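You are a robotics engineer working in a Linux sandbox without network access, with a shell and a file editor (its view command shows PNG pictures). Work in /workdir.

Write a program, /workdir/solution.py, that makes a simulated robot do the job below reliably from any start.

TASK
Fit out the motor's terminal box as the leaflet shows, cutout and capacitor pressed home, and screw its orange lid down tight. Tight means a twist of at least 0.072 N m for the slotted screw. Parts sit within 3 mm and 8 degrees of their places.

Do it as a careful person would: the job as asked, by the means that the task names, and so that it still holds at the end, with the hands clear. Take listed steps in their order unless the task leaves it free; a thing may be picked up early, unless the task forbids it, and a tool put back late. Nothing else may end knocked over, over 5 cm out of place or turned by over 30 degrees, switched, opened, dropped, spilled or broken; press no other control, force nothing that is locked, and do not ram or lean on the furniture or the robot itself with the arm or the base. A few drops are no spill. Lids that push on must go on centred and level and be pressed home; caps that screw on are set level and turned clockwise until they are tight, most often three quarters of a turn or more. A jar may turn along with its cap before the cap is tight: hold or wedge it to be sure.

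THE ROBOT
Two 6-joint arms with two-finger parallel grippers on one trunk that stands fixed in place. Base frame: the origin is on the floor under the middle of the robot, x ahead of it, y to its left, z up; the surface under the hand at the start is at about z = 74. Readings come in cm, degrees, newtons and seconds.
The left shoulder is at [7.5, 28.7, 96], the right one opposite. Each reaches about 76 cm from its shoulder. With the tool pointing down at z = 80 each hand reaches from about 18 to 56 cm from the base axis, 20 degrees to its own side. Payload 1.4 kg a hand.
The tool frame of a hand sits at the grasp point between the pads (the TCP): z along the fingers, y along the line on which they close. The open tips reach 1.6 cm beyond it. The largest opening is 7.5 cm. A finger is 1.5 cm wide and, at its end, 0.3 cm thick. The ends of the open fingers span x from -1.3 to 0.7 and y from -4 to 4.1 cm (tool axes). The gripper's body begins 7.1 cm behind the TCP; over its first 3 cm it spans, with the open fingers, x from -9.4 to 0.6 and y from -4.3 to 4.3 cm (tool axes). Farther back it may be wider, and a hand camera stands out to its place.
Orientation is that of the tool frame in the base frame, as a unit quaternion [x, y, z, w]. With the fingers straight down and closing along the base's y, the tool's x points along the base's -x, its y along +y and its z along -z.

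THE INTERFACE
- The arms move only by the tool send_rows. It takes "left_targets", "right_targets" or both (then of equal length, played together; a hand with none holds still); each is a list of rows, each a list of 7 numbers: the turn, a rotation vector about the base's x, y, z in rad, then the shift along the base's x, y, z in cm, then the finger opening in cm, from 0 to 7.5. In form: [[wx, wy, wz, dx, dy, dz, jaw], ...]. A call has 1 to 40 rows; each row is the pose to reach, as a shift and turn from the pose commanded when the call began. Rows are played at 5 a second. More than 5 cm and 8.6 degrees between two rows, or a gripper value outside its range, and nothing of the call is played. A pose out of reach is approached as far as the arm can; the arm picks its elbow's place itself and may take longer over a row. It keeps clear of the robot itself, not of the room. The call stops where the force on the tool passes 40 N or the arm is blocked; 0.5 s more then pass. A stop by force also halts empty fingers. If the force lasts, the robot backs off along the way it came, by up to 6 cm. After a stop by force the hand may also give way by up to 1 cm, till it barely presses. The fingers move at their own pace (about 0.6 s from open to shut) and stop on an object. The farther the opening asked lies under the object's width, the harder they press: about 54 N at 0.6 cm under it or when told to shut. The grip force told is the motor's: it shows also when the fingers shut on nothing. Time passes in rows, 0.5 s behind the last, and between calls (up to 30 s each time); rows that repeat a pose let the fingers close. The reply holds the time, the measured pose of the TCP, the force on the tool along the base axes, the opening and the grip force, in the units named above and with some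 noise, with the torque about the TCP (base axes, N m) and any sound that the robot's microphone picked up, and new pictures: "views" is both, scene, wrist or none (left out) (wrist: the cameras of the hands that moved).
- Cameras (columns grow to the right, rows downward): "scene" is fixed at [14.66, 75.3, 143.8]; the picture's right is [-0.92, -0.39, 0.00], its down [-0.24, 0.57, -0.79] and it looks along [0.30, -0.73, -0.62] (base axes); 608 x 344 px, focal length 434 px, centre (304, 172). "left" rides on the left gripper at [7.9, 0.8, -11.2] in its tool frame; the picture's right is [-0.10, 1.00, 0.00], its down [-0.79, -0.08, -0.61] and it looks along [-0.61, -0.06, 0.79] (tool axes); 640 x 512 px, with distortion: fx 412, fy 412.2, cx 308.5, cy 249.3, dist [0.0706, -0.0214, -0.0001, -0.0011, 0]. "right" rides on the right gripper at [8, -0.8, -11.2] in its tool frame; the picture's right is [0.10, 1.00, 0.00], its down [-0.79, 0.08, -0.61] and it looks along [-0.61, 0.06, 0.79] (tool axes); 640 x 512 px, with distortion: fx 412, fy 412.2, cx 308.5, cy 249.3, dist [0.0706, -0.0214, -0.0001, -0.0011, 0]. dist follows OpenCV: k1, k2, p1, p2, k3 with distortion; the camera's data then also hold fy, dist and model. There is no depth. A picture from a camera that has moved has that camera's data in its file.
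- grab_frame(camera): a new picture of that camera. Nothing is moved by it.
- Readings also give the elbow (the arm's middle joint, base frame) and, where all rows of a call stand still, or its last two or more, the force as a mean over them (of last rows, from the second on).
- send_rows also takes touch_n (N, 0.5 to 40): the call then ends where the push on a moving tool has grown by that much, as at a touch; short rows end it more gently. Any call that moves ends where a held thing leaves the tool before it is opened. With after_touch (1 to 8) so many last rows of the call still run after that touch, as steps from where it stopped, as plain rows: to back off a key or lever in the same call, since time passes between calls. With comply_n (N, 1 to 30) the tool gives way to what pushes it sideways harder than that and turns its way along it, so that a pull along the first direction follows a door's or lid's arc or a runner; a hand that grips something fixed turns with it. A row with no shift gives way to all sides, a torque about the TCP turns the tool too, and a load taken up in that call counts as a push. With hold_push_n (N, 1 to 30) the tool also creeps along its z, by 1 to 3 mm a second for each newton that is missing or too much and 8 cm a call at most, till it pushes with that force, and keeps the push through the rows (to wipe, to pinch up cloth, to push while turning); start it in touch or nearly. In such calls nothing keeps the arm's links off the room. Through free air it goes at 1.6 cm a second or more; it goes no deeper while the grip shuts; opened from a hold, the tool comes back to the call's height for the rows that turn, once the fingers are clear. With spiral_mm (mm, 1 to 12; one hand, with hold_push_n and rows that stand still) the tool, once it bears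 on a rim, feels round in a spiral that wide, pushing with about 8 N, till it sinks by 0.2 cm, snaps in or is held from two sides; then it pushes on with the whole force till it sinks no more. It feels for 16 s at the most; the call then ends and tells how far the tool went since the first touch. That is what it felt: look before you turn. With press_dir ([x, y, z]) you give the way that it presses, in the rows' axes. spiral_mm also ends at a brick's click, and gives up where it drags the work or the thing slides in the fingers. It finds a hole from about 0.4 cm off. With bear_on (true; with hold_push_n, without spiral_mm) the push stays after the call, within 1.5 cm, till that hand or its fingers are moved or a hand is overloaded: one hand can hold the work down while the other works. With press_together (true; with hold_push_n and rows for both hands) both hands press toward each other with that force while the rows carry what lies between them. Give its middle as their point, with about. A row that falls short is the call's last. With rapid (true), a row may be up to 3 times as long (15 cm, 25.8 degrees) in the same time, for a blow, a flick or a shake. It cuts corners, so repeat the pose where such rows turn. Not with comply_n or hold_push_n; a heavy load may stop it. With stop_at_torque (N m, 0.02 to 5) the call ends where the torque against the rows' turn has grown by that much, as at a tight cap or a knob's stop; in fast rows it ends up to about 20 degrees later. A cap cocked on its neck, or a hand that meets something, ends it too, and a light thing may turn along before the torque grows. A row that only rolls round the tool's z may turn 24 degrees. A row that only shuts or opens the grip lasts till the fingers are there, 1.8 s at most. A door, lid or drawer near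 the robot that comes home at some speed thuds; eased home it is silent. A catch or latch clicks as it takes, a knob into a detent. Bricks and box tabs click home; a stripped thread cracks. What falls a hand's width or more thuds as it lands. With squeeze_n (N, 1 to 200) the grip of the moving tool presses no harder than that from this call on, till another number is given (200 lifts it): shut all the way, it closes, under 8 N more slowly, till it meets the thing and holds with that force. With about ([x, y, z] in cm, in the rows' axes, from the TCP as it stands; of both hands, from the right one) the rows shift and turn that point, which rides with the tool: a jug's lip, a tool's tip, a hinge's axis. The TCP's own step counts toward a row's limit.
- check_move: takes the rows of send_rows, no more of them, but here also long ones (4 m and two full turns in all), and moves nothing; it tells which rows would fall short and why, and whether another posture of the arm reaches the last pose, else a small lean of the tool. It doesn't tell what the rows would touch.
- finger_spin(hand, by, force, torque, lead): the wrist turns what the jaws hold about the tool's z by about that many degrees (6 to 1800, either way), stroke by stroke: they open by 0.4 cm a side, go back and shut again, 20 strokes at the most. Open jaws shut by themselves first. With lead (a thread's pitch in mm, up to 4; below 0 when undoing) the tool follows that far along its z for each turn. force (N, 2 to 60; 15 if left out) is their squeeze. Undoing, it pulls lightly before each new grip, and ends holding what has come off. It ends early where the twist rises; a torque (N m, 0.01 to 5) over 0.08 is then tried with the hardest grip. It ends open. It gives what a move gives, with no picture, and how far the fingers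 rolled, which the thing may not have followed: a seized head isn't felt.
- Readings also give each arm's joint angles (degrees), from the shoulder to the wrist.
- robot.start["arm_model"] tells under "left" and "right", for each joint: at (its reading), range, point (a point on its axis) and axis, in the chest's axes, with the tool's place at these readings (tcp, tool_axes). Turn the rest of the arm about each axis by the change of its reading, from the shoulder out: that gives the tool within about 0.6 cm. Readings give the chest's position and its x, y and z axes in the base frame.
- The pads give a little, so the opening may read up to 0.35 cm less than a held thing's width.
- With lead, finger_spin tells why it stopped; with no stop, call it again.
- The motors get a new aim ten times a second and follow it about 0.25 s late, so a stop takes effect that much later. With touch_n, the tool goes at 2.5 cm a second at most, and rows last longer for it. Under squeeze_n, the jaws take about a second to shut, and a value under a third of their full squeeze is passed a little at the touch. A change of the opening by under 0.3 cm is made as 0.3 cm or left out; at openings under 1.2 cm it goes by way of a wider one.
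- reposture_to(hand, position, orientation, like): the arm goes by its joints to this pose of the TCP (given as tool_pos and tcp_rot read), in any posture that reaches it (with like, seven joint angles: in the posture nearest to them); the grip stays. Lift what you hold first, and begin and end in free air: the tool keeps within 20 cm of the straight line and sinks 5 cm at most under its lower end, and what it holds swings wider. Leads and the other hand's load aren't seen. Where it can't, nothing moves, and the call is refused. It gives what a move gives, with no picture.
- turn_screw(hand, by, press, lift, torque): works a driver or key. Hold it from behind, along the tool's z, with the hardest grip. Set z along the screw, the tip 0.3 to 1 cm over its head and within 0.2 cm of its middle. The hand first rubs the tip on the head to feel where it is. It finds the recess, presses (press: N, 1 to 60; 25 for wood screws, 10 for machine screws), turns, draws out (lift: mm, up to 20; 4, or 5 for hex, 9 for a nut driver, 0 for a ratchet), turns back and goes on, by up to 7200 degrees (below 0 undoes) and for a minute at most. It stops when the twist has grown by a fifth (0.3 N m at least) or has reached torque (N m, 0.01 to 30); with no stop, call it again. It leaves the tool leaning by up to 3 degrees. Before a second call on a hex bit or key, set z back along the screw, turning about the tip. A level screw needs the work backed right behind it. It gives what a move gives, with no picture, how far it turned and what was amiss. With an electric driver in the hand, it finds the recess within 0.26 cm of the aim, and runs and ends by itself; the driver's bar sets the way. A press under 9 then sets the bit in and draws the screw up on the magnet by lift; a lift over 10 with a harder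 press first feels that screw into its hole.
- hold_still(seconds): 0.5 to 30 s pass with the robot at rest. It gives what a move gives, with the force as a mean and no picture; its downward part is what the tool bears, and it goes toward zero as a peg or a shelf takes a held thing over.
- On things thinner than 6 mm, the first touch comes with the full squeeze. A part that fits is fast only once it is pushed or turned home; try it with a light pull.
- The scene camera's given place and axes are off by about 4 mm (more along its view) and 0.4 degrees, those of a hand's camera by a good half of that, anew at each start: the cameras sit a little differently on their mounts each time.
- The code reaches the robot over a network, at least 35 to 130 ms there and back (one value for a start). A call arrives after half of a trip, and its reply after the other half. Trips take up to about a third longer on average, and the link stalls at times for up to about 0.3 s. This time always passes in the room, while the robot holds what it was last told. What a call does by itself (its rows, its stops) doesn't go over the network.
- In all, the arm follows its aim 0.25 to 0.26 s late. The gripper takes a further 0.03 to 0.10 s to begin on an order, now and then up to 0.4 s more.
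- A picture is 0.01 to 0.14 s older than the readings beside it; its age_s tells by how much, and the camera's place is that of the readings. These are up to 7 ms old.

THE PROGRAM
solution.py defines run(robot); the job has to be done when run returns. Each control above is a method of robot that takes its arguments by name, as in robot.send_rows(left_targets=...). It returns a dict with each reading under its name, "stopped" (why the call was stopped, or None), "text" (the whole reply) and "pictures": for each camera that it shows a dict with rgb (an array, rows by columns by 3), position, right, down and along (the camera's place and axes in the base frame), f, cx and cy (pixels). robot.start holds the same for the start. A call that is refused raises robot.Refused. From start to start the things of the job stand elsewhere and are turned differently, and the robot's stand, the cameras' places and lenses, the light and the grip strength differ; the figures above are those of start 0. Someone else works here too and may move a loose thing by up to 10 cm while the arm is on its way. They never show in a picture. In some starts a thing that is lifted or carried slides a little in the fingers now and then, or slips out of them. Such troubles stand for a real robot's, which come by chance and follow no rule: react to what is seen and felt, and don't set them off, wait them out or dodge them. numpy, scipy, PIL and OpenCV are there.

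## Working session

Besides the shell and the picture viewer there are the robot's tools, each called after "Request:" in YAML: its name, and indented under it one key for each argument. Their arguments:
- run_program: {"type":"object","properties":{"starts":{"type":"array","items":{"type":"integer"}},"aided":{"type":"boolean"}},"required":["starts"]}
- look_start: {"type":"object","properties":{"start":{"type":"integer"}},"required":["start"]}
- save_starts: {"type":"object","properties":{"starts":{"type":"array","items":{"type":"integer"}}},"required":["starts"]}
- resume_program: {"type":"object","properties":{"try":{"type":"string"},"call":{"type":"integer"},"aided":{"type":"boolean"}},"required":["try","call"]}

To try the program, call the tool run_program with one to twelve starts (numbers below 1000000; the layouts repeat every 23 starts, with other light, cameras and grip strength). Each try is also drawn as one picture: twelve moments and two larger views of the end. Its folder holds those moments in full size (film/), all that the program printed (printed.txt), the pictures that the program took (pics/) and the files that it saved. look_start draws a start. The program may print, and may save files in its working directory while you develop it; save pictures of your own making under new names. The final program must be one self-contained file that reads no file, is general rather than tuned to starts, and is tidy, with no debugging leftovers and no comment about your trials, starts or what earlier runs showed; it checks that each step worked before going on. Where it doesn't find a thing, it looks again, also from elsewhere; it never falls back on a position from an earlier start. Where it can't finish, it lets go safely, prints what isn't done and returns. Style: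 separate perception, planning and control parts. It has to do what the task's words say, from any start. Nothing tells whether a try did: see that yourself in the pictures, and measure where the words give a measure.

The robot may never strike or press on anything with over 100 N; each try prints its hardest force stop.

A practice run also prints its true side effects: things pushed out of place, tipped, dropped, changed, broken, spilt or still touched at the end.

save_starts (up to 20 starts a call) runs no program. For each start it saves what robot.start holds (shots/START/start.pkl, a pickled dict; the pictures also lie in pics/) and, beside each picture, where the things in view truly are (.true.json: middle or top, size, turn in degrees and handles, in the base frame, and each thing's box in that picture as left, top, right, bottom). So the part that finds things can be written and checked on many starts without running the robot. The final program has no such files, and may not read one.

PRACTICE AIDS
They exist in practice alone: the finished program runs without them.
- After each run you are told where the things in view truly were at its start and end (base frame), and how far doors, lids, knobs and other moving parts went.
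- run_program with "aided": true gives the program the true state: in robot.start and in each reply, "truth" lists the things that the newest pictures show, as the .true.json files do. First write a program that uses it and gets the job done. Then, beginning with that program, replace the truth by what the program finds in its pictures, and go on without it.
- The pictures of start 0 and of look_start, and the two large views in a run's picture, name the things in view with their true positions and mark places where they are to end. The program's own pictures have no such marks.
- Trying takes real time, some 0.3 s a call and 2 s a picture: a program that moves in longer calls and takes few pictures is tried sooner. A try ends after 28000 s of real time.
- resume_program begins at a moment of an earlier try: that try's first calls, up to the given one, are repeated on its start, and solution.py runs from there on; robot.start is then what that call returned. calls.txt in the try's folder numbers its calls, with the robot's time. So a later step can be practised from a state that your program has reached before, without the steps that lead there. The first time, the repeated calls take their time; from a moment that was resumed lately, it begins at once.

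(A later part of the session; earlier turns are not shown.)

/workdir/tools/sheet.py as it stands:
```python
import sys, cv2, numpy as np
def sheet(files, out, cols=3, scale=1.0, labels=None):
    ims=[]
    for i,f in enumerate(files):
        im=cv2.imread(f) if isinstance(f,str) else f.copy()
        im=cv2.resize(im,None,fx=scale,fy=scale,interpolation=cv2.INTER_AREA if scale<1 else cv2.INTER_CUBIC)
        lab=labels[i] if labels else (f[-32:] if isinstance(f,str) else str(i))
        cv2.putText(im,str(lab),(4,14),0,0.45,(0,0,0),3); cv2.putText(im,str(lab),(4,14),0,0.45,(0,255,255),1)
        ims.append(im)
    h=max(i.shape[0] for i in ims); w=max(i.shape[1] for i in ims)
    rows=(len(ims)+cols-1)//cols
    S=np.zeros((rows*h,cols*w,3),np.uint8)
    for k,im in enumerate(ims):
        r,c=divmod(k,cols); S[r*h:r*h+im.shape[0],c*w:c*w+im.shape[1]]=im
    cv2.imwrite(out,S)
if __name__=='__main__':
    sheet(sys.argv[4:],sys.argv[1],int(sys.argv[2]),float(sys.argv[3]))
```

View /workdir/tmp/a.png

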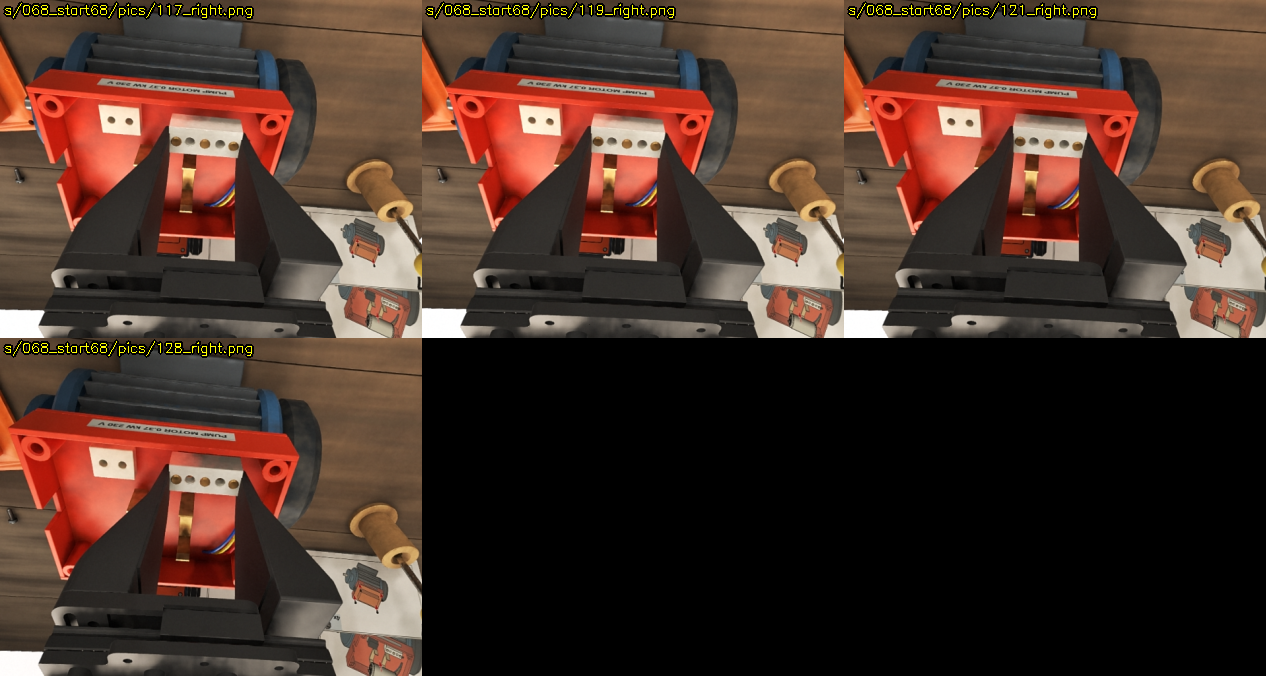

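```bash
cd /workdir && cat src/40_planning.py
```

```text
# ======================================================================================
# Planning: what is in the way, free paths, viewpoints, grasps and regrasps.
# ======================================================================================

FAR, BENCH_SPARE, BENCH_RISE = 4.0, 1.2, 2.5
STROKE_OPENING, STROKE_LIFT = 1.8, 1.5
JOINT_REACH = np.array([40.0, 40.0, 35.0, 22.0, 16.0, 10.0])


class Obstacle:
    """A cuboid whose edges along its z may be rounded, as far as to a cylinder."""

    def __init__(self, pose, half, rounding=0.0):
        self.pose, self.half, self.rounding = pose, np.array(half, float), rounding
        self.extent = np.abs(pose[:3, :3]) @ self.half

    def distance(self, points):
        out = np.abs((points - self.pose[:3, 3]) @ self.pose[:3, :3]) - self.half
        section = out[:, :2] + self.rounding
        side = np.linalg.norm(np.maximum(section, 0), axis=1) + np.minimum(section.max(1), 0) - self.rounding
        return np.hypot(np.maximum(side, 0), np.maximum(out[:, 2], 0)) + np.minimum(np.maximum(side, out[:, 2]), 0)


def bounds(pose, points):
    low, high = np.min(points, 0), np.max(points, 0)
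    return Obstacle(pose @ frame(pos=(low + high) / 2), (high - low) / 2)


def part_obstacles(part, pose):
    if part is CAPACITOR:
        return [Obstacle(pose @ frame(rx(90), (0, -0.2, 0)), (1.5, 1.5, 3.1), 1.5)]
    return [bounds(pose, solid) for solid in part.shape.solids] if part is LID else [bounds(pose, part.shape.points)]


def motor_obstacles(box, slack):
    def barrel(y0, y1, radius):
        return Obstacle(box @ frame(rx(90), (0, (y0 + y1) / 2, -8.3)), (radius, radius, (y1 - y0) / 2), radius)

    things = [barrel(-7, 7, 5.7 - slack), barrel(7, 10, 5.0 - slack), barrel(-9.6, -7, 3.6), barrel(-11.8, -9, 0.8)]
    things += [bounds(box, MOTOR_FOOT)] + [bounds(box, s) for s in BOX.solids]
    things += [Obstacle(box @ shift(x, y, -1.2), (0.6, 0.6, 1.2), 0.6) for x, y, _ in HOLES]
    things += [bounds(box, cuboid(-0.9, 0.9, -1.1, 1.1, -0.6, 0) + SOCKET)]
    for side in (-1, 1):
        things += [bounds(box, cuboid(x - 0.25, x + 0.25, side, side * 1.8, 0, 2.1) + CLIPS) for x in (-1.65, 1.65)]
    return things


DECK = bounds(np.eye(4), np.vstack([PLATFORM.points - 0.3, PLATFORM.points + 0.3]))
STAND = [DECK, Obstacle(shift(-3, 0, 130), (4, 4, 42), 4), Obstacle(shift(5, 0, 60), (9, 9, 27), 9)]
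ARM_RADII = np.array([3.9, 3.3, 4.5, 4, 4, 4.5, 5, 5, 4, 4, 4])


def ball_grid(xs, ys, z, radius):
    return [(x, y, z, radius) for x in xs for y in ys]


def hand_balls(name, opening):
    """Spheres (x, y, z, radius) in the tool's frame that stand for the fingers, the gripper and its camera."""
    sections, balls = np.vstack([FINGER, FINGER_ROOT[1:]])[::-1], []
    for z in (1.37, 1.0, 0.55, 0.0, -0.7, -1.5, -2.4, -3.5, -4.8, -6.2):
        back, front, thick = (np.interp(z, sections[:, 0], sections[:, k]) for k in (1, 2, 3))
        count = int(np.ceil((front - back - thick) / max(0.45, 0.9 * thick))) + 1
        xs = np.linspace(back + thick / 2, front - thick / 2, count)
        balls += ball_grid(xs, np.array([-1, 1]) * (opening + thick) / 2, z, thick / 2 * (1 if z > -1 else 1.25))
    balls += ball_grid(np.linspace(-8.3, -0.5, 4), np.linspace(-3.3, 3.3, 4), -8.5, 1.9)
    camera = CAMERA_MOUNT[name][:3, 3] - CAMERA_MOUNT[name][:3, 2]
    balls += [(*camera, 2.4), (-4.4, 0, -12.5, 3.7), (-4.4, 0, -16.6, 4.0)]
    return np.array(balls + ball_grid((0.8, 2.8, 4.8), (camera[1] / 2,), -12.0, 1.1))


def carried_balls(part, grip):
    axes = [np.linspace(a, b, int((b - a) / 1.6) + 2) for a, b in zip(part.low, part.high)]
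    points = np.stack(np.meshgrid(*axes), -1).reshape(-1, 3)
    return np.c_[apply(grip, points), np.full(len(points), 0.1)]


def place_balls(arm, postures, balls):
    """Centres and radii of the hand's spheres and then the arm's, for an array of postures."""
    tool, axes, joints = arm.chain(postures)
    shoulder, elbow, pitch, wrist = (joints[:, k] for k in (1, 2, 3, 4))
    links = [wrist + 6.0 * axes[:, 4], wrist + 3.5 * axes[:, 4]]
    links += [pitch + t * (elbow - pitch) for t in (0, 0.2, 0.4, 0.6, 0.8, 1)]
    links += [shoulder + t * (elbow - shoulder) for t in (0.7, 0.45, 0.2)]
    return np.concatenate([apply(tool, balls[:, :3]), np.stack(links, 1)], 1), np.r_[balls[:, 3], ARM_RADII]


def arm_obstacles(arm, posture, opening):
    """An arm at rest, for the other one to keep away from."""
    tool, _, joints = arm.chain(posture)
    things = [bounds(tool, cuboid(-9.4, 1, -3 - opening / 2, 3 + opening / 2, -20, TIP_Z))]
    things += [bounds(tool, cuboid(0, 11, -3, 3, -14.5, -9.5))]
    for a, b in zip(joints[1:4], joints[2:5]):
        turn = Rotation.align_vectors([b - a], [Z])[0].as_matrix()
        things.append(Obstacle(frame(turn, (a + b) / 2), (5.5, 5.5, np.linalg.norm(b - a) / 2 + 5), 5.5))
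    return things


class Space:
    """The room in which one arm may move."""

    def __init__(self, arm, obstacles, floor=TABLE_Z):
        self.arm, self.name, self.obstacles, self.floor = arm, arm.name, STAND + list(obstacles), floor

    def distance(self, points, reach):
        """How far points are from the nearest obstacle, where that is less than reach."""
        gap = np.full(len(points), float(reach))
        low, high = points.min(0) - reach, points.max(0) + reach
        for thing in self.obstacles:
            centre = thing.pose[:3, 3]
            if np.all(centre + thing.extent > low) and np.all(centre - thing.extent < high):
                near = np.flatnonzero(np.abs(points[:, 2] - centre[2]) < thing.extent[2] + reach)
                near = near[np.all(np.abs(points[near, :2] - centre[:2]) < thing.extent[:2] + reach, 1)]
                gap[near] = np.minimum(gap[near], thing.distance(points[near]))
        return gap

    def gaps(self, postures, balls):
        """The clearance of each of the hand's spheres, then of the arm's, for each posture."""
        centres, radii = place_balls(self.arm, postures, balls)
        gap = self.distance(centres.reshape(-1, 3), FAR + 5).reshape(centres.shape[:2])
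        gap = np.minimum(gap, centres[..., 2] - self.floor)
        hand = slice(0, len(balls))
        for own in (centres[:, -1:], centres[:, -2:-1], centres[:, -3:-2], self.arm.base - 2 * Z):
            gap[:, hand] = np.minimum(gap[:, hand], np.linalg.norm(centres[:, hand] - own, axis=2) - 5.5)
        return np.minimum(gap - radii, FAR)[:, :-1]

    def clearance(self, postures, balls):
        return self.gaps(np.atleast_2d(postures), balls).min(1)

    def strain(self, postures):
        """A cost that grows towards the joints' limits and a straight elbow; infinite beyond them."""
        room = self.arm.room(postures)
        bend = np.degrees(postures[..., 2] - JOINT_LOW[2])
        cost = (np.maximum(11 - room, 0) / 6) ** 2 + (np.maximum(26 - bend, 0) / 15) ** 2
        return np.where(room > 3, cost, np.inf)

    def work_cost(self, tools, opening, touch=0.1, penalty=np.inf):
        """The cost of working at these tool poses. Only the fingertips may come as close as touch; whatever comes
        too close adds the penalty."""
        postures = self.arm.solve(tools)
        cost = self.strain(postures)
        open_ = np.flatnonzero(np.isfinite(cost))
        if len(open_):
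            balls = hand_balls(self.name, opening)
            need = np.r_[np.interp(balls[:, 2], (-7, -2, 0.5), (0.6, 0.3, touch)), np.ones(len(ARM_RADII) - 1)]
            spare = (self.gaps(postures[open_], balls) - need) / (need + 0.3 - touch)
            least = spare.min(1)
            cost[open_] += 1.5 * np.maximum(1 - least, 0) ** 2 + np.where(least > 0, 0, penalty)
        return cost

    def in_view(self, tools, point):
        """Whether the hand's camera has a free line of sight to a point from these tool poses."""
        cameras = (tools @ CAMERA_MOUNT[self.name])[:, None, :3, 3]
        way = cameras + np.linspace(0.2, 0.9, 8)[:, None] * (point - cameras)
        return self.distance(way.reshape(-1, 3), 1).reshape(len(tools), -1).min(1) > 0.3


def resampled(path, step):
    """Postures at even steps along a path, with its two ends."""
    way = np.r_[0, np.cumsum(np.linalg.norm(np.diff(path, axis=0) * JOINT_REACH, axis=1))]
    at = np.linspace(0, way[-1], int(way[-1] / step) + 2)
    return np.stack([np.interp(at, way, angles) for angles in np.transpose(path)], 1)


def between(a, b):
    return resampled([a, b], 1.5)[1:]


class Route:
    """The search for postures from start to goal that keep a margin, except near these two."""

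    def __init__(self, space, start, goal, balls, margin, rng):
        self.space, self.balls, self.margin, self.rng = space, balls, margin, rng
        self.ends = np.array([start, goal])
        self.at_ends = space.clearance(self.ends, balls) - 0.15

    def free_count(self, steps):
        """How many of these postures are free before the first that is not."""
        away = np.linalg.norm((steps[:, None] - self.ends) * JOINT_REACH, axis=2)
        need = np.minimum(self.margin, (self.at_ends + 0.06 * self.margin * away).min(1))
        for begin in range(0, len(steps), 12):
            blocked = self.space.clearance(steps[begin : begin + 12], self.balls) < need[begin : begin + 12]
            if blocked.any():
                return begin + blocked.argmax()
        return len(steps)

    def grow(self, tree, target):
        """Extends a tree of paths towards a posture; returns the share of the way that it got."""
        path = min(tree, key=lambda p: np.linalg.norm((p[-1] - target) * JOINT_REACH))
        steps = between(path[-1], target)
        count = self.free_count(steps)
        if count:
            tree.append(np.vstack([path, steps if count == len(steps) else steps[: count * 2 // 3 + 1]]))
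        return count / len(steps)

    def straightened(self, path):
        """A path with as few detours of any joint as random short cuts leave."""
        for _ in range(80):
            i, j = np.sort(np.clip(self.rng.integers(-5, len(path) + 5, 2), 0, len(path) - 1))
            joints = self.rng.random(6) < self.rng.choice([0.3, 0.7, 1.0])
            if j - i > 2 and joints.any():
                cut = resampled(np.where(joints, np.linspace(path[i], path[j], j - i + 1), path[i : j + 1]), 1.5)
                if self.free_count(cut) == len(cut):
                    path = np.vstack([path[:i], cut, path[j + 1 :]])
        return path

    def find(self, rounds):
        trees = [[end[None]] for end in self.ends]
        if self.grow(trees[0], self.ends[1]) == 1:
            return self.ends
        low, high = self.space.arm.limits()
        low, high = np.minimum(low + 0.07, self.ends.min(0)), np.maximum(high - 0.07, self.ends.max(0))
        for k in range(rounds):
            own, other, spread = trees[k % 2], trees[1 - k % 2], self.rng.choice([0.15, 0.4, 0.9])
            target = np.clip(self.ends[k % 2] + self.rng.normal(0, spread, 6) - (0, spread, 0, 0, 0, 0), low, high)
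            if self.grow(own, target) > 0 and self.grow(other, own[-1][-1]) == 1:
                return resampled(self.straightened(np.vstack([trees[0][-1], trees[1][-1][-2::-1]])), 2.8)
        return None


def plan_path(space, start, goal, balls, rng):
    """Postures that lead to a goal, closely spaced near things so that the arm goes slowly there; or None."""
    for margin, rounds in ((3.0, 120), (1.8, 250), (0.9, 400)):
        path = Route(space, start, goal, balls, margin, rng).find(rounds)
        if path is not None:
            legs = [resampled(path[k : k + 2], 1.2)[1:] for k in range(len(path) - 1)]
            return np.vstack([leg[np.r_[space.clearance(leg, balls)[:-1] < 1.8, True]] for leg in legs])
    return None


Grasps = collections.namedtuple("Grasps", "tool width cost")


@functools.lru_cache(maxsize=None)
def all_grasps(part):
    """All ways to hold a part: the tool's pose in the part's frame, the width and a cost for each."""
    tools, widths, costs = [], [], []
    for rank, (axis, width, centres) in enumerate(part.holds):
        across = unit(np.cross(axis, X if axis[1] else Y))
        for side in (axis, -axis):
            turns = np.array([np.cross(side, across), side, across]).T @ ry(np.arange(0, 360, 5))
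            for off_centre, centre in enumerate(centres):
                for shallow, (x, z) in enumerate(part.pads):
                    tools.append(frame(turns, centre - turns @ (x, 0, z)))
                    widths += [width] * len(turns)
                    costs += [0.3 * rank + 0.4 * shallow + 0.6 * (off_centre > 0)] * len(turns)
    return Grasps(np.vstack(tools), np.array(widths), np.array(costs))


def lean_of(tools):
    return np.degrees(np.arccos(np.clip(-tools[..., 2, 2], -1, 1)))


def lean_cost(tools):
    """Upright tools are preferred, and those whose camera looks down on the work."""
    lean = lean_of(tools)
    sight = np.degrees(np.arccos(np.clip(0.5 * tools[..., 2, 0] - 0.866 * tools[..., 2, 2], -1, 1)))
    return np.where(lean < 66, (lean / 40) ** 2 + (sight / 65) ** 4, np.inf)


class Station:
    """A pose at which a part is taken or left, with the jaws' spare opening, the height to come from, how near
    the fingertips may come to things, and the tool's lean beyond which the part is hard to keep hold of."""

    def __init__(self, pose, spare, rise, touch=0.1, steepest=90):
        self.pose, self.spare, self.rise, self.touch, self.steepest = pose, spare, rise, touch, steepest

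    def rough_costs(self, space, grasps):
        tools = self.pose @ grasps.tool
        cost = lean_cost(tools) + 0.8 * np.maximum(lean_of(tools) - self.steepest, 0)
        open_ = np.flatnonzero(np.isfinite(cost))
        cost[open_] += space.strain(space.arm.solve(tools[open_]))
        if DECK.distance(self.pose[None, :3, 3])[0] < 16:
            cameras = (shift(z=self.rise) @ tools @ CAMERA_MOUNT[space.name])[:, :3, 3]
            for share in np.linspace(0.2, 0.9, 8):
                cost[DECK.distance(cameras + share * (self.pose[:3, 3] - cameras)) < 0.6] = np.inf
        return cost

    def costs(self, space, grasps, wanted):
        """The cost of each wanted grasp here, with the straight way up from it."""
        cost = np.where(wanted, self.rough_costs(space, grasps), np.inf)
        for width in np.unique(grasps.width):
            opening = min(width + self.spare, FULL_OPENING)
            for height, weight in ((0, 1.0), (self.rise, 0.3), (self.rise / 3, 0.0)):
                open_ = np.flatnonzero(np.isfinite(cost) & (grasps.width == width))
                more = space.work_cost(shift(z=height) @ self.pose @ grasps.tool[open_], opening, self.touch)
                cost[open_] += np.where(np.isfinite(more), weight * np.minimum(more, 99), np.inf)
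        return cost


def on_bench(part, pose):
    return Station(pose, BENCH_SPARE, BENCH_RISE, -0.05 if part is SCREW else 0.15)


def bench_stops(part, rests, space, clutter, box, count=4):
    """Stations at free places of the bench, in every direction that fits: some that are easy to reach for each
< truncated lines 298-328 >
...f stops on the bench if needed."""
    grasps = all_grasps(part)
    own = np.tile(grasps.cost + 4.0, len(spaces))
    everything = np.ones(len(own), bool)

    def exact(station, wanted):
        return np.concatenate([station.costs(s, grasps, w) for s, w in zip(spaces, np.split(wanted, len(spaces)))])

    def move(column, target, final, cost):
        hand, index = divmod(column, len(grasps.cost))
        return Move(spaces[hand].name, grasps.tool[index], grasps.width[index], target, final, cost)

    take = exact(source, everything) + own + bias
    at_goals = np.array([exact(goal, everything) for goal in goals])
    leave = 2 * at_goals.min(0)
    if not (np.isfinite(take).any() and np.isfinite(leave).any()):
        return None
    column = int(np.argmin(take + leave))
    best = [move(column, goals[at_goals[:, column].argmin()], True, (take + leave)[column])]
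    if best[0].cost < take.min() + leave.min() + 4.0:
        return best
    stops = stops()
    table = np.array([np.concatenate([s.rough_costs(space, grasps) for space in spaces]) for s in stops])
    checked = np.zeros(len(stops), bool)
    for most in (2, 3, 4):
        while len(stops):
            held, rested = [take], []
            for _ in range(most - 1):
                rested.append((held[-1] + table).min(1))
                held.append((rested[-1][:, None] + table).min(0) + own)
            column = int(np.argmin(held[-1] + leave))
            cost = (held[-1] + leave)[column]
            if not cost < best[0].cost:
                break
            moves, used = [move(column, goals[at_goals[:, column].argmin()], True, cost)], []
            for before, at_stop in zip(held[-2::-1], rested[::-1]):
                used.append(int(np.argmin(at_stop + table[:, column])))
                column = int(np.argmin(before + table[used[-1]]))
                moves.insert(0, move(column, stops[used[-1]], False, cost))
            if checked[used].all():
                best = moves
                break
            for row in set(used):
                if not checked[row]:
                    table[row], checked[row] = exact(stops[row], np.isfinite(table[row])), True
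        if np.isfinite(best[0].cost):
            return best
    return None


class Pinches:
    """Ways to pinch a lying part askew. Each is a square grasp's number, the shares of the greatest tilt and yaw
    by which the tool is turned away from that, and how far the jaws push the part along the bench as they shut."""

    def __init__(self, thing, space, width, spare):
        self.thing, self.space, self.width, self.opening = thing, space, width, min(width + spare, FULL_OPENING)
        self.crowded = Space(space.arm, space.obstacles + part_obstacles(thing.part, thing.pose))
        self.grasps = all_grasps(thing.part)
        squares, balls = thing.pose @ self.grasps.tool, hand_balls(space.name, width)
        clear = (apply(squares, balls[:, :3])[..., 2] - balls[:, 3])[:, balls[:, 2] < -7].min(1) > TABLE_Z + 0.5
        self.level = np.flatnonzero(clear & (self.grasps.width == width) & (np.abs(squares[:, 2, 1]) < 0.3))

    def poses(self, ways):
        """The shut tool's poses with the fingertips clear of the bench, the grips that result, and their costs."""
        part, chosen, (tilt, yaw, push) = self.thing.part, self.level[ways[:, 0].astype(int)], ways[:, 1:].T
        square, most = self.thing.pose @ self.grasps.tool[chosen], (18, 28) if part is LID else (58, 50)
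        facing, pivot = rz(heading(square[:, :3, 1].T)), apply(square, [Z])[:, 0]
        turn = rz(most[1] * yaw) @ facing @ ry(most[0] * tilt) @ np.swapaxes(facing, 1, 2)
        tools = frame(turn, pivot) @ frame(pos=-pivot) @ square
        lowest = apply(tools, finger_shape(self.width).points)[..., 2].min(1)
        back = frame(pos=np.outer(np.maximum(TABLE_Z - lowest, 0) / np.minimum(tools[:, 2, 2], -0.1), Z))
        tools, grips = tools @ back, inverse(self.grasps.tool[chosen] @ back)
        tools[:, :2, 3] += push[:, None] * unit(tools[:, :2, 1])
        depth = apply(grips, part.holds[0][2][:1])[:, 0, 2] * (part is not LID)
        cost = self.grasps.cost[chosen] + 5 * (tilt**2 + yaw**2 + push**2) + 8 * np.maximum(depth - 1.2, 0) + lean_cost(tools) / 2
        return tools, grips, np.where(depth < TIP_Z + 0.1, cost + self.space.strain(self.space.arm.solve(tools)), np.inf)

    def sinks(self, tools):
        return (self.opening - self.width) / 2 * np.abs(tools[..., 2, 1])

    def costs(self, ways, penalty):
        tools, _, cost = self.poses(ways)
        low, high = (frame(pos=np.outer(self.sinks(tools) + z, Z)) @ tools for z in (0.3, BENCH_RISE))
        cost += sum(self.crowded.work_cost(raised, self.opening, 0.25, penalty) for raised in (low, high)) / 2
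        cost[~self.space.in_view(high, self.thing.pose[:3, 3] + Z / 2)] += penalty
        return cost + self.space.work_cost(tools, self.width, -0.05, penalty) + self.opening - self.width

    def best(self, rng, count=25000):
        """The cheapest ways and their costs, found by varying the better ones of a random lot less and less."""
        low, high = (0, -1, -1, -1), (len(self.level) - 1, 1, 1, 1)
        ways = rng.uniform(low, high, (count, 4)) * (1, 1, 1, 0.3)
        ways = ways[np.isfinite(self.poses(ways)[2])][:1500]
        for spread in (0.15, 0.1, 0.06, 0.04, 0.02) * bool(len(ways)):
            ways = ways[np.argsort(self.costs(ways, 10))[:30]]
            varied = np.repeat(ways, 10, 0) + rng.normal(0, spread, (10 * len(ways), 4)) * (12, 1, 1, 2)
            ways = np.vstack([ways, np.clip(varied, low, high)])
        return sorted(zip(self.costs(ways, np.inf), ways), key=first)[:8] if len(ways) else []


def plan_fetch(thing, stops, spaces, rng):
    """A move that brings a part which cannot be gripped squarely to a better place on the bench; or None."""
    stops = [on_bench(thing.part, shift(z=0.3) @ s.pose) for s in stops if np.linalg.norm((s.pose - thing.pose)[:2, 3]) > 5]
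    widths = np.unique(all_grasps(thing.part).width)
    kinds = [Pinches(thing, *choice) for choice in itertools.product(spaces, widths, (1.6, 2.6))]
    options = [(cost, way, kind) for kind in kinds if len(kind.level) for cost, way in kind.best(rng) if np.isfinite(cost)]
    for cost, way, kind in sorted(options, key=first):
        (tool,), (grip,), _ = kind.poses(way[None])
        stop, sink = easiest_stop(stops, kind.space, grip, kind.width), kind.sinks(tool)
        if stop:
            move = Move(kind.space.name, inverse(thing.pose) @ shift(z=sink) @ tool, kind.width, stop, False, cost)
            move.grip, move.opening, move.askew, move.sink = grip, kind.opening, True, sink
            return move
    return None


def easiest_stop(stops, space, grip, width):
    """The station at which a part that is held like this is best set down, upright if possible; or None."""
    grasp = Grasps(inverse(grip)[None], np.array([width]), [0])
    costs = [stop.costs(space, grasp, True)[0] + 3 * (stop.pose[2, 2] < 0.9) for stop in stops]
    return stops[int(np.argmin(costs))] if np.isfinite(costs).any() else None


def any_way_up(stop, part, grip, width):
    """A station near a stop at which an upright tool brings a part down to the bench, however it is held."""
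    tool = frame(rz(heading((stop.pose @ inverse(grip))[:3, 1]) - 90) @ DOWN, stop.pose[:3, 3])
    lowest = apply(tool, np.vstack([apply(grip, part.shape.points), finger_shape(width).points]))[:, 2].min()
    return Station(shift(z=TABLE_Z + 0.2 - lowest) @ tool @ grip, 0.5, stop.rise, -0.2)


def viewpoints(space, target, distances, rng, steepest, judge=None, count=5000, keep=300):
    """Postures from which the hand's camera has a free view of a point, each with a cost; judge may add to
    the costs of the camera's poses."""
    slant, around, spin = steepest * np.sqrt(rng.random(count)), *rng.uniform(0, 360, (2, count))
    camera = rz(around) @ ry(180 - slant) @ rz(spin)
    sight = camera @ unit(Z - 0.27 * Y)
    distance = rng.uniform(*distances, count)
    eyes = target - sight * distance[:, None]
    postures = space.arm.solve(frame(camera, eyes) @ inverse(CAMERA_MOUNT[space.name]))
    cost = space.strain(postures) + (np.degrees(np.arccos(-sight[:, 2])) / steepest) ** 2 + distance / distances[1]
    cost += judge(frame(camera, eyes)) if judge else 0
    keep = np.argsort(cost)[: min(keep, np.isfinite(cost).sum())]
    if not len(keep):
        return postures[:0], cost[:0]
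    postures, cost, eyes = postures[keep], cost[keep], eyes[keep]
    way = target + (eyes - target)[:, None] * np.linspace(0.2, 1, 12)[:, None]
    in_sight = space.distance(way.reshape(-1, 3), 2).reshape(len(eyes), -1).min(1) > 1.2
    good = in_sight & (space.clearance(postures, hand_balls(space.name, FULL_OPENING)) > 2.5)
    return postures[good], cost[good]


def spread_out(postures, cost, count, used=()):
    """Some of the postures, as unlike each other and the used ones as can be had cheaply."""
    chosen = list(used)
    for _ in range(min(count, len(postures))):
        apart = np.linalg.norm(postures[:, None] - np.array(chosen), axis=2).min(1) if chosen else 0
        chosen.append(postures[np.argmax(apart - 0.25 * cost)])
    return chosen[len(used) :]


def tour(postures, start):
    left = list(postures)
    while left:
        start = left.pop(int(np.argmin(np.linalg.norm((np.array(left) - start) * JOINT_REACH, axis=1))))
        yield start


def in_sight(view, camera, points, box):
    """Which points on the bench a camera with this view's lens would show clearly."""
    local, eye = apply(inverse(camera), points), camera[:3, 3]
    distance = np.linalg.norm(local, axis=1)
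    clear = (local[:, 2] > 1) & (distance < 55) & (eye[2] - points[:, 2] > 0.55 * distance)
    clear &= view.sees(view.lens(local), 20)
    into_box = inverse(box)
    clear[clear] = ~PLATFORM.hides(points[clear], eye, -1.5)
    clear[clear] = ~MOTOR.hides(apply(into_box, points[clear]), apply(into_box, [eye])[0], -1.5)
    return clear


def plan_sweep(spaces, lenses, views, points, box, rng, times=2, most=16):
    """Postures for each arm from which, together with the views so far, the points are all seen often enough."""
    wanted = np.full(len(points), times) - sum(in_sight(view, view.pose, points, box).astype(int) for view in views)
    options = []
    for space in spaces:
        postures = np.radians(rng.uniform((-110, -45, 40, 0, -50, -110), (110, 55, 130, 85, 50, 110), (2500, 6)))
        postures = postures[space.strain(postures) < 1]
        postures = postures[space.clearance(postures, hand_balls(space.name, FULL_OPENING)) > 2.5][:350]
        cameras = space.arm.forward(postures) @ CAMERA_MOUNT[space.name]
        options += [(space.name, q, in_sight(lenses[space.name], c, points, box)) for q, c in zip(postures, cameras)]
    chosen = {space.name: [] for space in spaces}
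    for _ in range(most):
        gains = np.array([seen for _, _, seen in options]) @ np.maximum(wanted, 0) ** 2
        if gains.max() < 6:
            break
        name, posture, seen = options.pop(int(gains.argmax()))
        chosen[name].append(posture)
        wanted = wanted - seen
    return chosen


def fingertips(tilt):
    """The pose of a leaning tool whose fingertips rest on the origin, with their pads' lowest part above it."""
    rot = DOWN @ ry(tilt)
    corners = np.array([(x, 0, z) for z, *edges, _ in FINGER[:2] for x in edges]) @ rot.T
    along = np.interp(tilt, (-45, -20, -8, 0, 8, 20, 43), (0.57, 0.4, 0.2, 0, -0.3, -0.5, -0.8))
    pad = rot @ (along, 0, np.interp(tilt, (20, 43), (TIP_Z, 1.2)))
    return frame(rot, (-pad[0], 0, -corners[:, 2].min()))


def plan_press(spaces, top, newtons, opening, yaws):
    """The arm and the tool's pose for pressing on a pose's origin; None if there is none. At a yaw of zero the
    fingers close along the pose's y."""
    tools = top @ np.array([frame(rz(yaw)) @ fingertips(tilt) for yaw in yaws for tilt in range(-40, 31, 5)])
    point, options = top[:3, 3], []
    for space in spaces:
        postures = space.arm.solve(tools)
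        give = space.arm.give(postures, point, newtons)
        cost = lean_cost(tools) + space.strain(postures + give) + 3 * np.linalg.norm(give, axis=1)
        for height in (0.3, 3.0):
            cost += space.work_cost(shift(z=height) @ tools, opening)
        options.append((cost.min(), space.name, tools[cost.argmin()]))
    cost, name, tool = min(options, key=first)
    return (name, tool) if np.isfinite(cost) else None


def plan_strokes(spaces, hole):
    """The arm and the tool's poses for the longest clockwise turn of a screw's head; None if it is too short."""
    yaws, options = np.arange(720, 0, -5), [(10, None)]
    for space in spaces:
        for tilt in range(-70, 46, 5):
            tools = frame(rz(yaws), hole) @ fingertips(tilt)
            cost = sum(space.work_cost(shift(z=z) @ tools[:72], STROKE_OPENING, 0.1) for z in (0.3, STROKE_LIFT))
            smooth = np.abs(np.diff(space.arm.solve(tools), axis=0, prepend=0)).max(1) < 0.3
            runs, count = ndimage.label(np.tile(np.isfinite(cost), 2) & smooth)
            for run in (np.flatnonzero(runs == k + 1)[:40] for k in range(count)):
                merit = 5 * (len(run) - 1) / (1 + 0.02 * cost[run % 72].mean() + 0.1 * (tilt > 0) + 0.03 * max(-45 - tilt, 0))
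                options.append((merit, (space.name, tools[run])))
    return max(options, key=first)[1]


class Doubt:
    """Guesses at how far a held part truly is from where the pictures put it, which is least sure along the line
    of sight. Each touch-down that is stopped makes some of them less likely."""

    def __init__(self, sight, spread, rng, count=4000):
        self.errors = spread * (rng.normal(0, 0.04, (count, 3)) + 0.11 * rng.standard_t(3, (count, 1)) * sight)
        self.weights = np.full(count, 1 / count)

    def stopped_at(self, offset, ledges):
        truly = offset + self.errors
        aside = np.linalg.norm(truly[:, :2], axis=1)
        chance = 0.004 + 0.08 * ((truly[:, 2] < max(ledges)) & (aside < 0.2))
        for height, (inner, outer) in ledges.items():
            over = (0.15 + ramp(aside - inner, -0.045, 0.045)) * (1 - ramp(aside - outer, 0, 0.1))
            chance += over * np.exp(-0.5 * ((truly[:, 2] - height) / 0.06) ** 2)
        self.weights *= chance
        self.weights /= self.weights.sum()

    def chance_below(self, height, level):
        return self.weights @ (height + self.errors[:, 2] < level)

    def aim(self, rng):
        """The seeming offset at which the part most likely is right over its seat."""
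        tried = self.errors[rng.choice(len(self.errors), 150, p=self.weights)]
        near = np.exp(-np.sum((tried[:, None, :2] - self.errors[:, :2]) ** 2, 2) / (2 * 0.06**2)) * self.weights
        best = near[near.sum(1).argmax()]
        return -best @ self.errors / best.sum()
```

```bash
cd /workdir && python tools/sheet.py tmp/a.png 3 0.66 runs/068_start68/pics/14[2469]_*.png runs/068_start68/pics/15[28]_*t.png; cat src/25_parts.py; sed -n 296,330p src/40_planning.py
```

```text
# ======================================================================================
# The parts: how they rest, how they are held and where they belong in the box's frame.
# ======================================================================================

FLAT_RESTS = [np.eye(3), ry(90), rx(90), rx(180)]


class Part:
    """A hold is (closing axis, width, points of the part that may lie between the pads); a mark is
    (point, normal, colour); areas bound the part's size in a picture, in square cm."""

    def __init__(self, name, shape, areas, marks, rests, holds, pads, seat, turns=(0, 180), feet=0.0):
        self.name, self.shape, self.areas, self.marks, self.holds, self.pads = name, shape, areas, marks, holds, pads
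        self.rests = [frame(r, (0, 0, TABLE_Z + feet - (shape.points @ r[2]).min())) for r in rests]
        self.seats = [frame(rz(turn), seat) for turn in turns]
        self.low, self.high = shape.points.min(0), shape.points.max(0)
        self.radius = np.linalg.norm(self.high - self.low) / 2

    def resting(self, rest, place, yaw):
        return frame(rz(yaw), (place[0], place[1], 0)) @ self.rests[rest]

    def yaw_range(self, rest):
        """After how many degrees about the vertical the resting part looks the same."""
        return 180 if len(self.seats) > 1 and abs(self.rests[rest][2, 2]) > 0.9 else 360


def face_marks(half, top, others, places):
    """Marks on the six faces of a brick; those along its y have several."""
    marks = [(side * half[1] * Y, side * Y, others) for side in (-1, 1)]
    for normal, colour in ((Z, top), (-Z, others), (X, others), (-X, others)):
        marks += [(normal * half + y * Y, normal, colour) for y in places]
    return marks


def cutout_marks():
    pins = [((0, y, -1.08) + 0.17 * normal, normal, "brass") for y in (-0.5, 0.5) for normal in (X, -X, Y, -Y, -Z)]
    return face_marks((0.8, 1.0, 0.65), "white", "black", (-0.4, 0, 0.4)) + pins


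def capacitor_marks():
    marks = [(1.5 * ry(turn) @ Z + y * Y, ry(turn) @ Z, "white") for turn in (-60, 0, 60) for y in (-2, 2)]
    for side, colour in ((-1, "black"), (1, "white")):
        marks += [((x, 2.9 * side, z), side * Y, colour) for x in (-0.15, 0.15) for z in (-0.6, -0.3, 0)]
    return marks


SMALL_PADS = [(-0.15, 0.75), (0.0, 1.05), (0.1, 1.3)]
BLOCK = Part("terminal block", block_shape(), (3, 14), face_marks((0.8, 1.9, 0.75), "brass", "white", (-1.5, 0, 1.5)),
             FLAT_RESTS, [(Y, 3.8, [(0, 0, 0)]), (X, 1.6, [(0, 0, 0)]), (Z, 1.5, [(0, 0, 0)])],
             SMALL_PADS, PEGS + (0, 0, 0.75))
CUTOUT = Part("thermal cutout", cutout_shape(), (1.6, 8), cutout_marks(),
              FLAT_RESTS + [ry(37)], [(Y, 2.0, [0.1 * Z, -0.2 * Z]), (X, 1.6, [0.1 * Z, -0.2 * Z])],
              SMALL_PADS, SOCKET + (0, 0, 0.65))
CAPACITOR = Part("capacitor", capacitor_shape(), (7, 30), capacitor_marks(),
                 [np.eye(3)], [(ry(roll) @ X, 2.9, [0 * Y, -0.4 * Y, 0.4 * Y]) for roll in (0, -12, 12, -24, 24, -36, 36)],
                 [(-0.25, 0.85), (-0.2, 1.05)], CLIPS + (0, 0.24, 1.48), turns=(0,), feet=-0.08)
GROMMET = Part("grommet", grommet_shape(), (1.6, 8), face_marks((0.71, 0.7, 0.94), "black", "black", (-0.3, 0, 0.3)),
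               FLAT_RESTS, [(Y, 1.4, [(0, 0, 0.1)]), (X, 2.1, [(0, 0, 0.1)])],
               SMALL_PADS, (0, BOX_WALL / 2 - BOX_Y, -0.96))
LID = Part("lid", lid_shape(), (35, 260), [],
           [np.eye(3)], [(X, 2 * HOOD_X, [(0, y, 1.9) for y in (0, -1.5, 1.5)])],
           [(-0.3, 0.5), (0.0, 1.0)], (0, 0, 0), feet=LID_LIP)
SCREW = Part("screw", screw_shape(), (0.25, 2.2), [],
             [ry(79.5)], [(Y, 0.88, [HEAD_HEIGHT / 2 * Z]), (ry(10.5) @ Z, 1.8, [-0.56 * Z])],
             [(-0.1, 1.25), (0.15, 1.25)], (0, 0, 0), turns=range(0, 360, 10))
FITTINGS = (BLOCK, CUTOUT, CAPACITOR, GROMMET)
PARTS = FITTINGS + (LID, SCREW)


@functools.lru_cache(maxsize=None)
def closed_box(slip):
    """The lid with the box under it, in the frame of the lid, which sits this far along the box's y."""
    edges = [LID.shape.edges, rectangle(0, 0, 0.0, 5.215, 6.415, 0.3), label_edges(0.2) - np.r_[slip * Y, 0, 0, 0]]
    return Shape(LID.shape.solids + [solid - slip * Y for solid in WALLS.solids], edges, 0.3)


class Seating:
    """How a part goes in. By heights above its seat: where it is stopped (each with the least and the greatest
    miss that ends there), below which it is surely in, down to where a trial is commanded, from where it is
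    lowered, and down to where the fingers have room. Then the push that it gets while held (N), whether it has to
    snap home, and how exactly it has to be set along the box's y, where nothing guides it."""

    def __init__(self, ledges, inside, trial, above, release=0.0, push=3.0, snaps=False, slack=np.inf):
        self.ledges, self.inside, self.trial, self.above, self.release = ledges, inside, trial, above, release
        self.push, self.snaps, self.slack = push, snaps, slack


ANY_MISS = (0.075, np.inf)
SCREW_LEDGES = {SHANK_LENGTH: (0.19, np.inf), SHANK_LENGTH - LID_PLATE: (0.1, 0.25)}
SEATINGS = {
    BLOCK: Seating({1.1: ANY_MISS}, 0.5, 0.45, 3.2, push=6),
    CUTOUT: Seating({0.6: ANY_MISS}, 0.33, -0.05, 3.1, push=18, snaps=True),
    CAPACITOR: Seating({1.6: ANY_MISS}, 1.2, 0.75, 3.0, release=0.8, push=0, snaps=True, slack=0.1),
    GROMMET: Seating({1.9: ANY_MISS, 1.6: ANY_MISS}, 1.25, 0.95, 3.0, push=9),
    LID: Seating({LID_LIP: ANY_MISS}, 0.2, -0.3, 3.0, slack=0.06),
    SCREW: Seating(SCREW_LEDGES, 0.84, 0.6, 3.0, release=0.7, push=0),
}
LID_PLAY, SCREW_STANDS, SCREW_SEATED, THREAD_PITCH = 0.12, 0.56, 0.05, 0.08
SCREW_TURN = 360 * (SCREW_STANDS - SCREW_SEATED) / THREAD_PITCH
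def bench_stops(part, rests, space, clutter, box, count=4):
    """Stations at free places of the bench, in every direction that fits: some that are easy to reach for each
    arm, and some for both. A part that has to be turned over may also be let go while it still leans."""
    steps, core = np.arange(-38, 39), min(part.radius, part.high[0] + 1.0)
    places = np.array([(x, y, 0) for x in steps for y in steps]) + (*box[:2, 3], TABLE_Z + 0.5)
    places = places[clutter.bare_around(places, max(int(core), 4))]
    room = space.distance(places, 20) - core
    left, right = (np.abs(np.linalg.norm((places - base)[:, :2], axis=1) - 36) for base in ARM_BASE.values())
    merit = np.where(room > 1.0, 3 * np.sqrt(room.clip(0, 10)), -np.inf) - 0.8 * np.maximum(9 - clutter.inland(places), 0)
    ways = [(rest, twin) for rest in rests for twin in ((0, 180) if abs(part.rests[rest][2, 2]) < 0.1 else (0,))]
    poses, body = [], carried_balls(part, np.eye(4))[:, :3]
    for effort in [np.maximum(left, right), left, right] * count:
        if np.isfinite(merit).any():
            place = places[np.argmax(merit - 0.3 * effort)]
            merit[np.linalg.norm(places - place, axis=1) < 6] = -np.inf
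            poses += [part.resting(rest, place, yaw) @ frame(rz(twin)) for yaw in range(0, 360, 30) for rest, twin in ways]
    if len(rests) > 1:
        tipped = [pose @ frame(tip) for pose, tip in zip(poses, itertools.cycle((ry(13), rx(13), ry(-13), rx(-13), ry(13))))]
        poses += [shift(z=TABLE_Z - apply(pose, part.shape.points)[:, 2].min()) @ pose for pose in tipped]
    return [on_bench(part, pose) for pose in poses if space.distance(apply(pose, body), 3).min() > 1.3]


class Move:
    """One pick and place: by which hand, with which grasp, and whereto. The jaws come with the tool at a pose in
    the part's frame; if that is askew, they turn the part as they shut and it ends with another grip."""

    def __init__(self, hand, tool, width, target, final, cost):
        self.hand, self.tool, self.width, self.target, self.final, self.cost = hand, tool, width, target, final, cost
        self.grip, self.opening, self.askew, self.sink = inverse(tool), min(width + BENCH_SPARE, FULL_OPENING), False, 0.0


def plan_moves(part, source, goals, stops, spaces, bias=0.0):
    """The cheapest chain of moves from a station to one of the goals, by way of stops on the bench if needed."""
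    grasps = all_grasps(part)
    own = np.tile(grasps.cost + 4.0, len(spaces))
```

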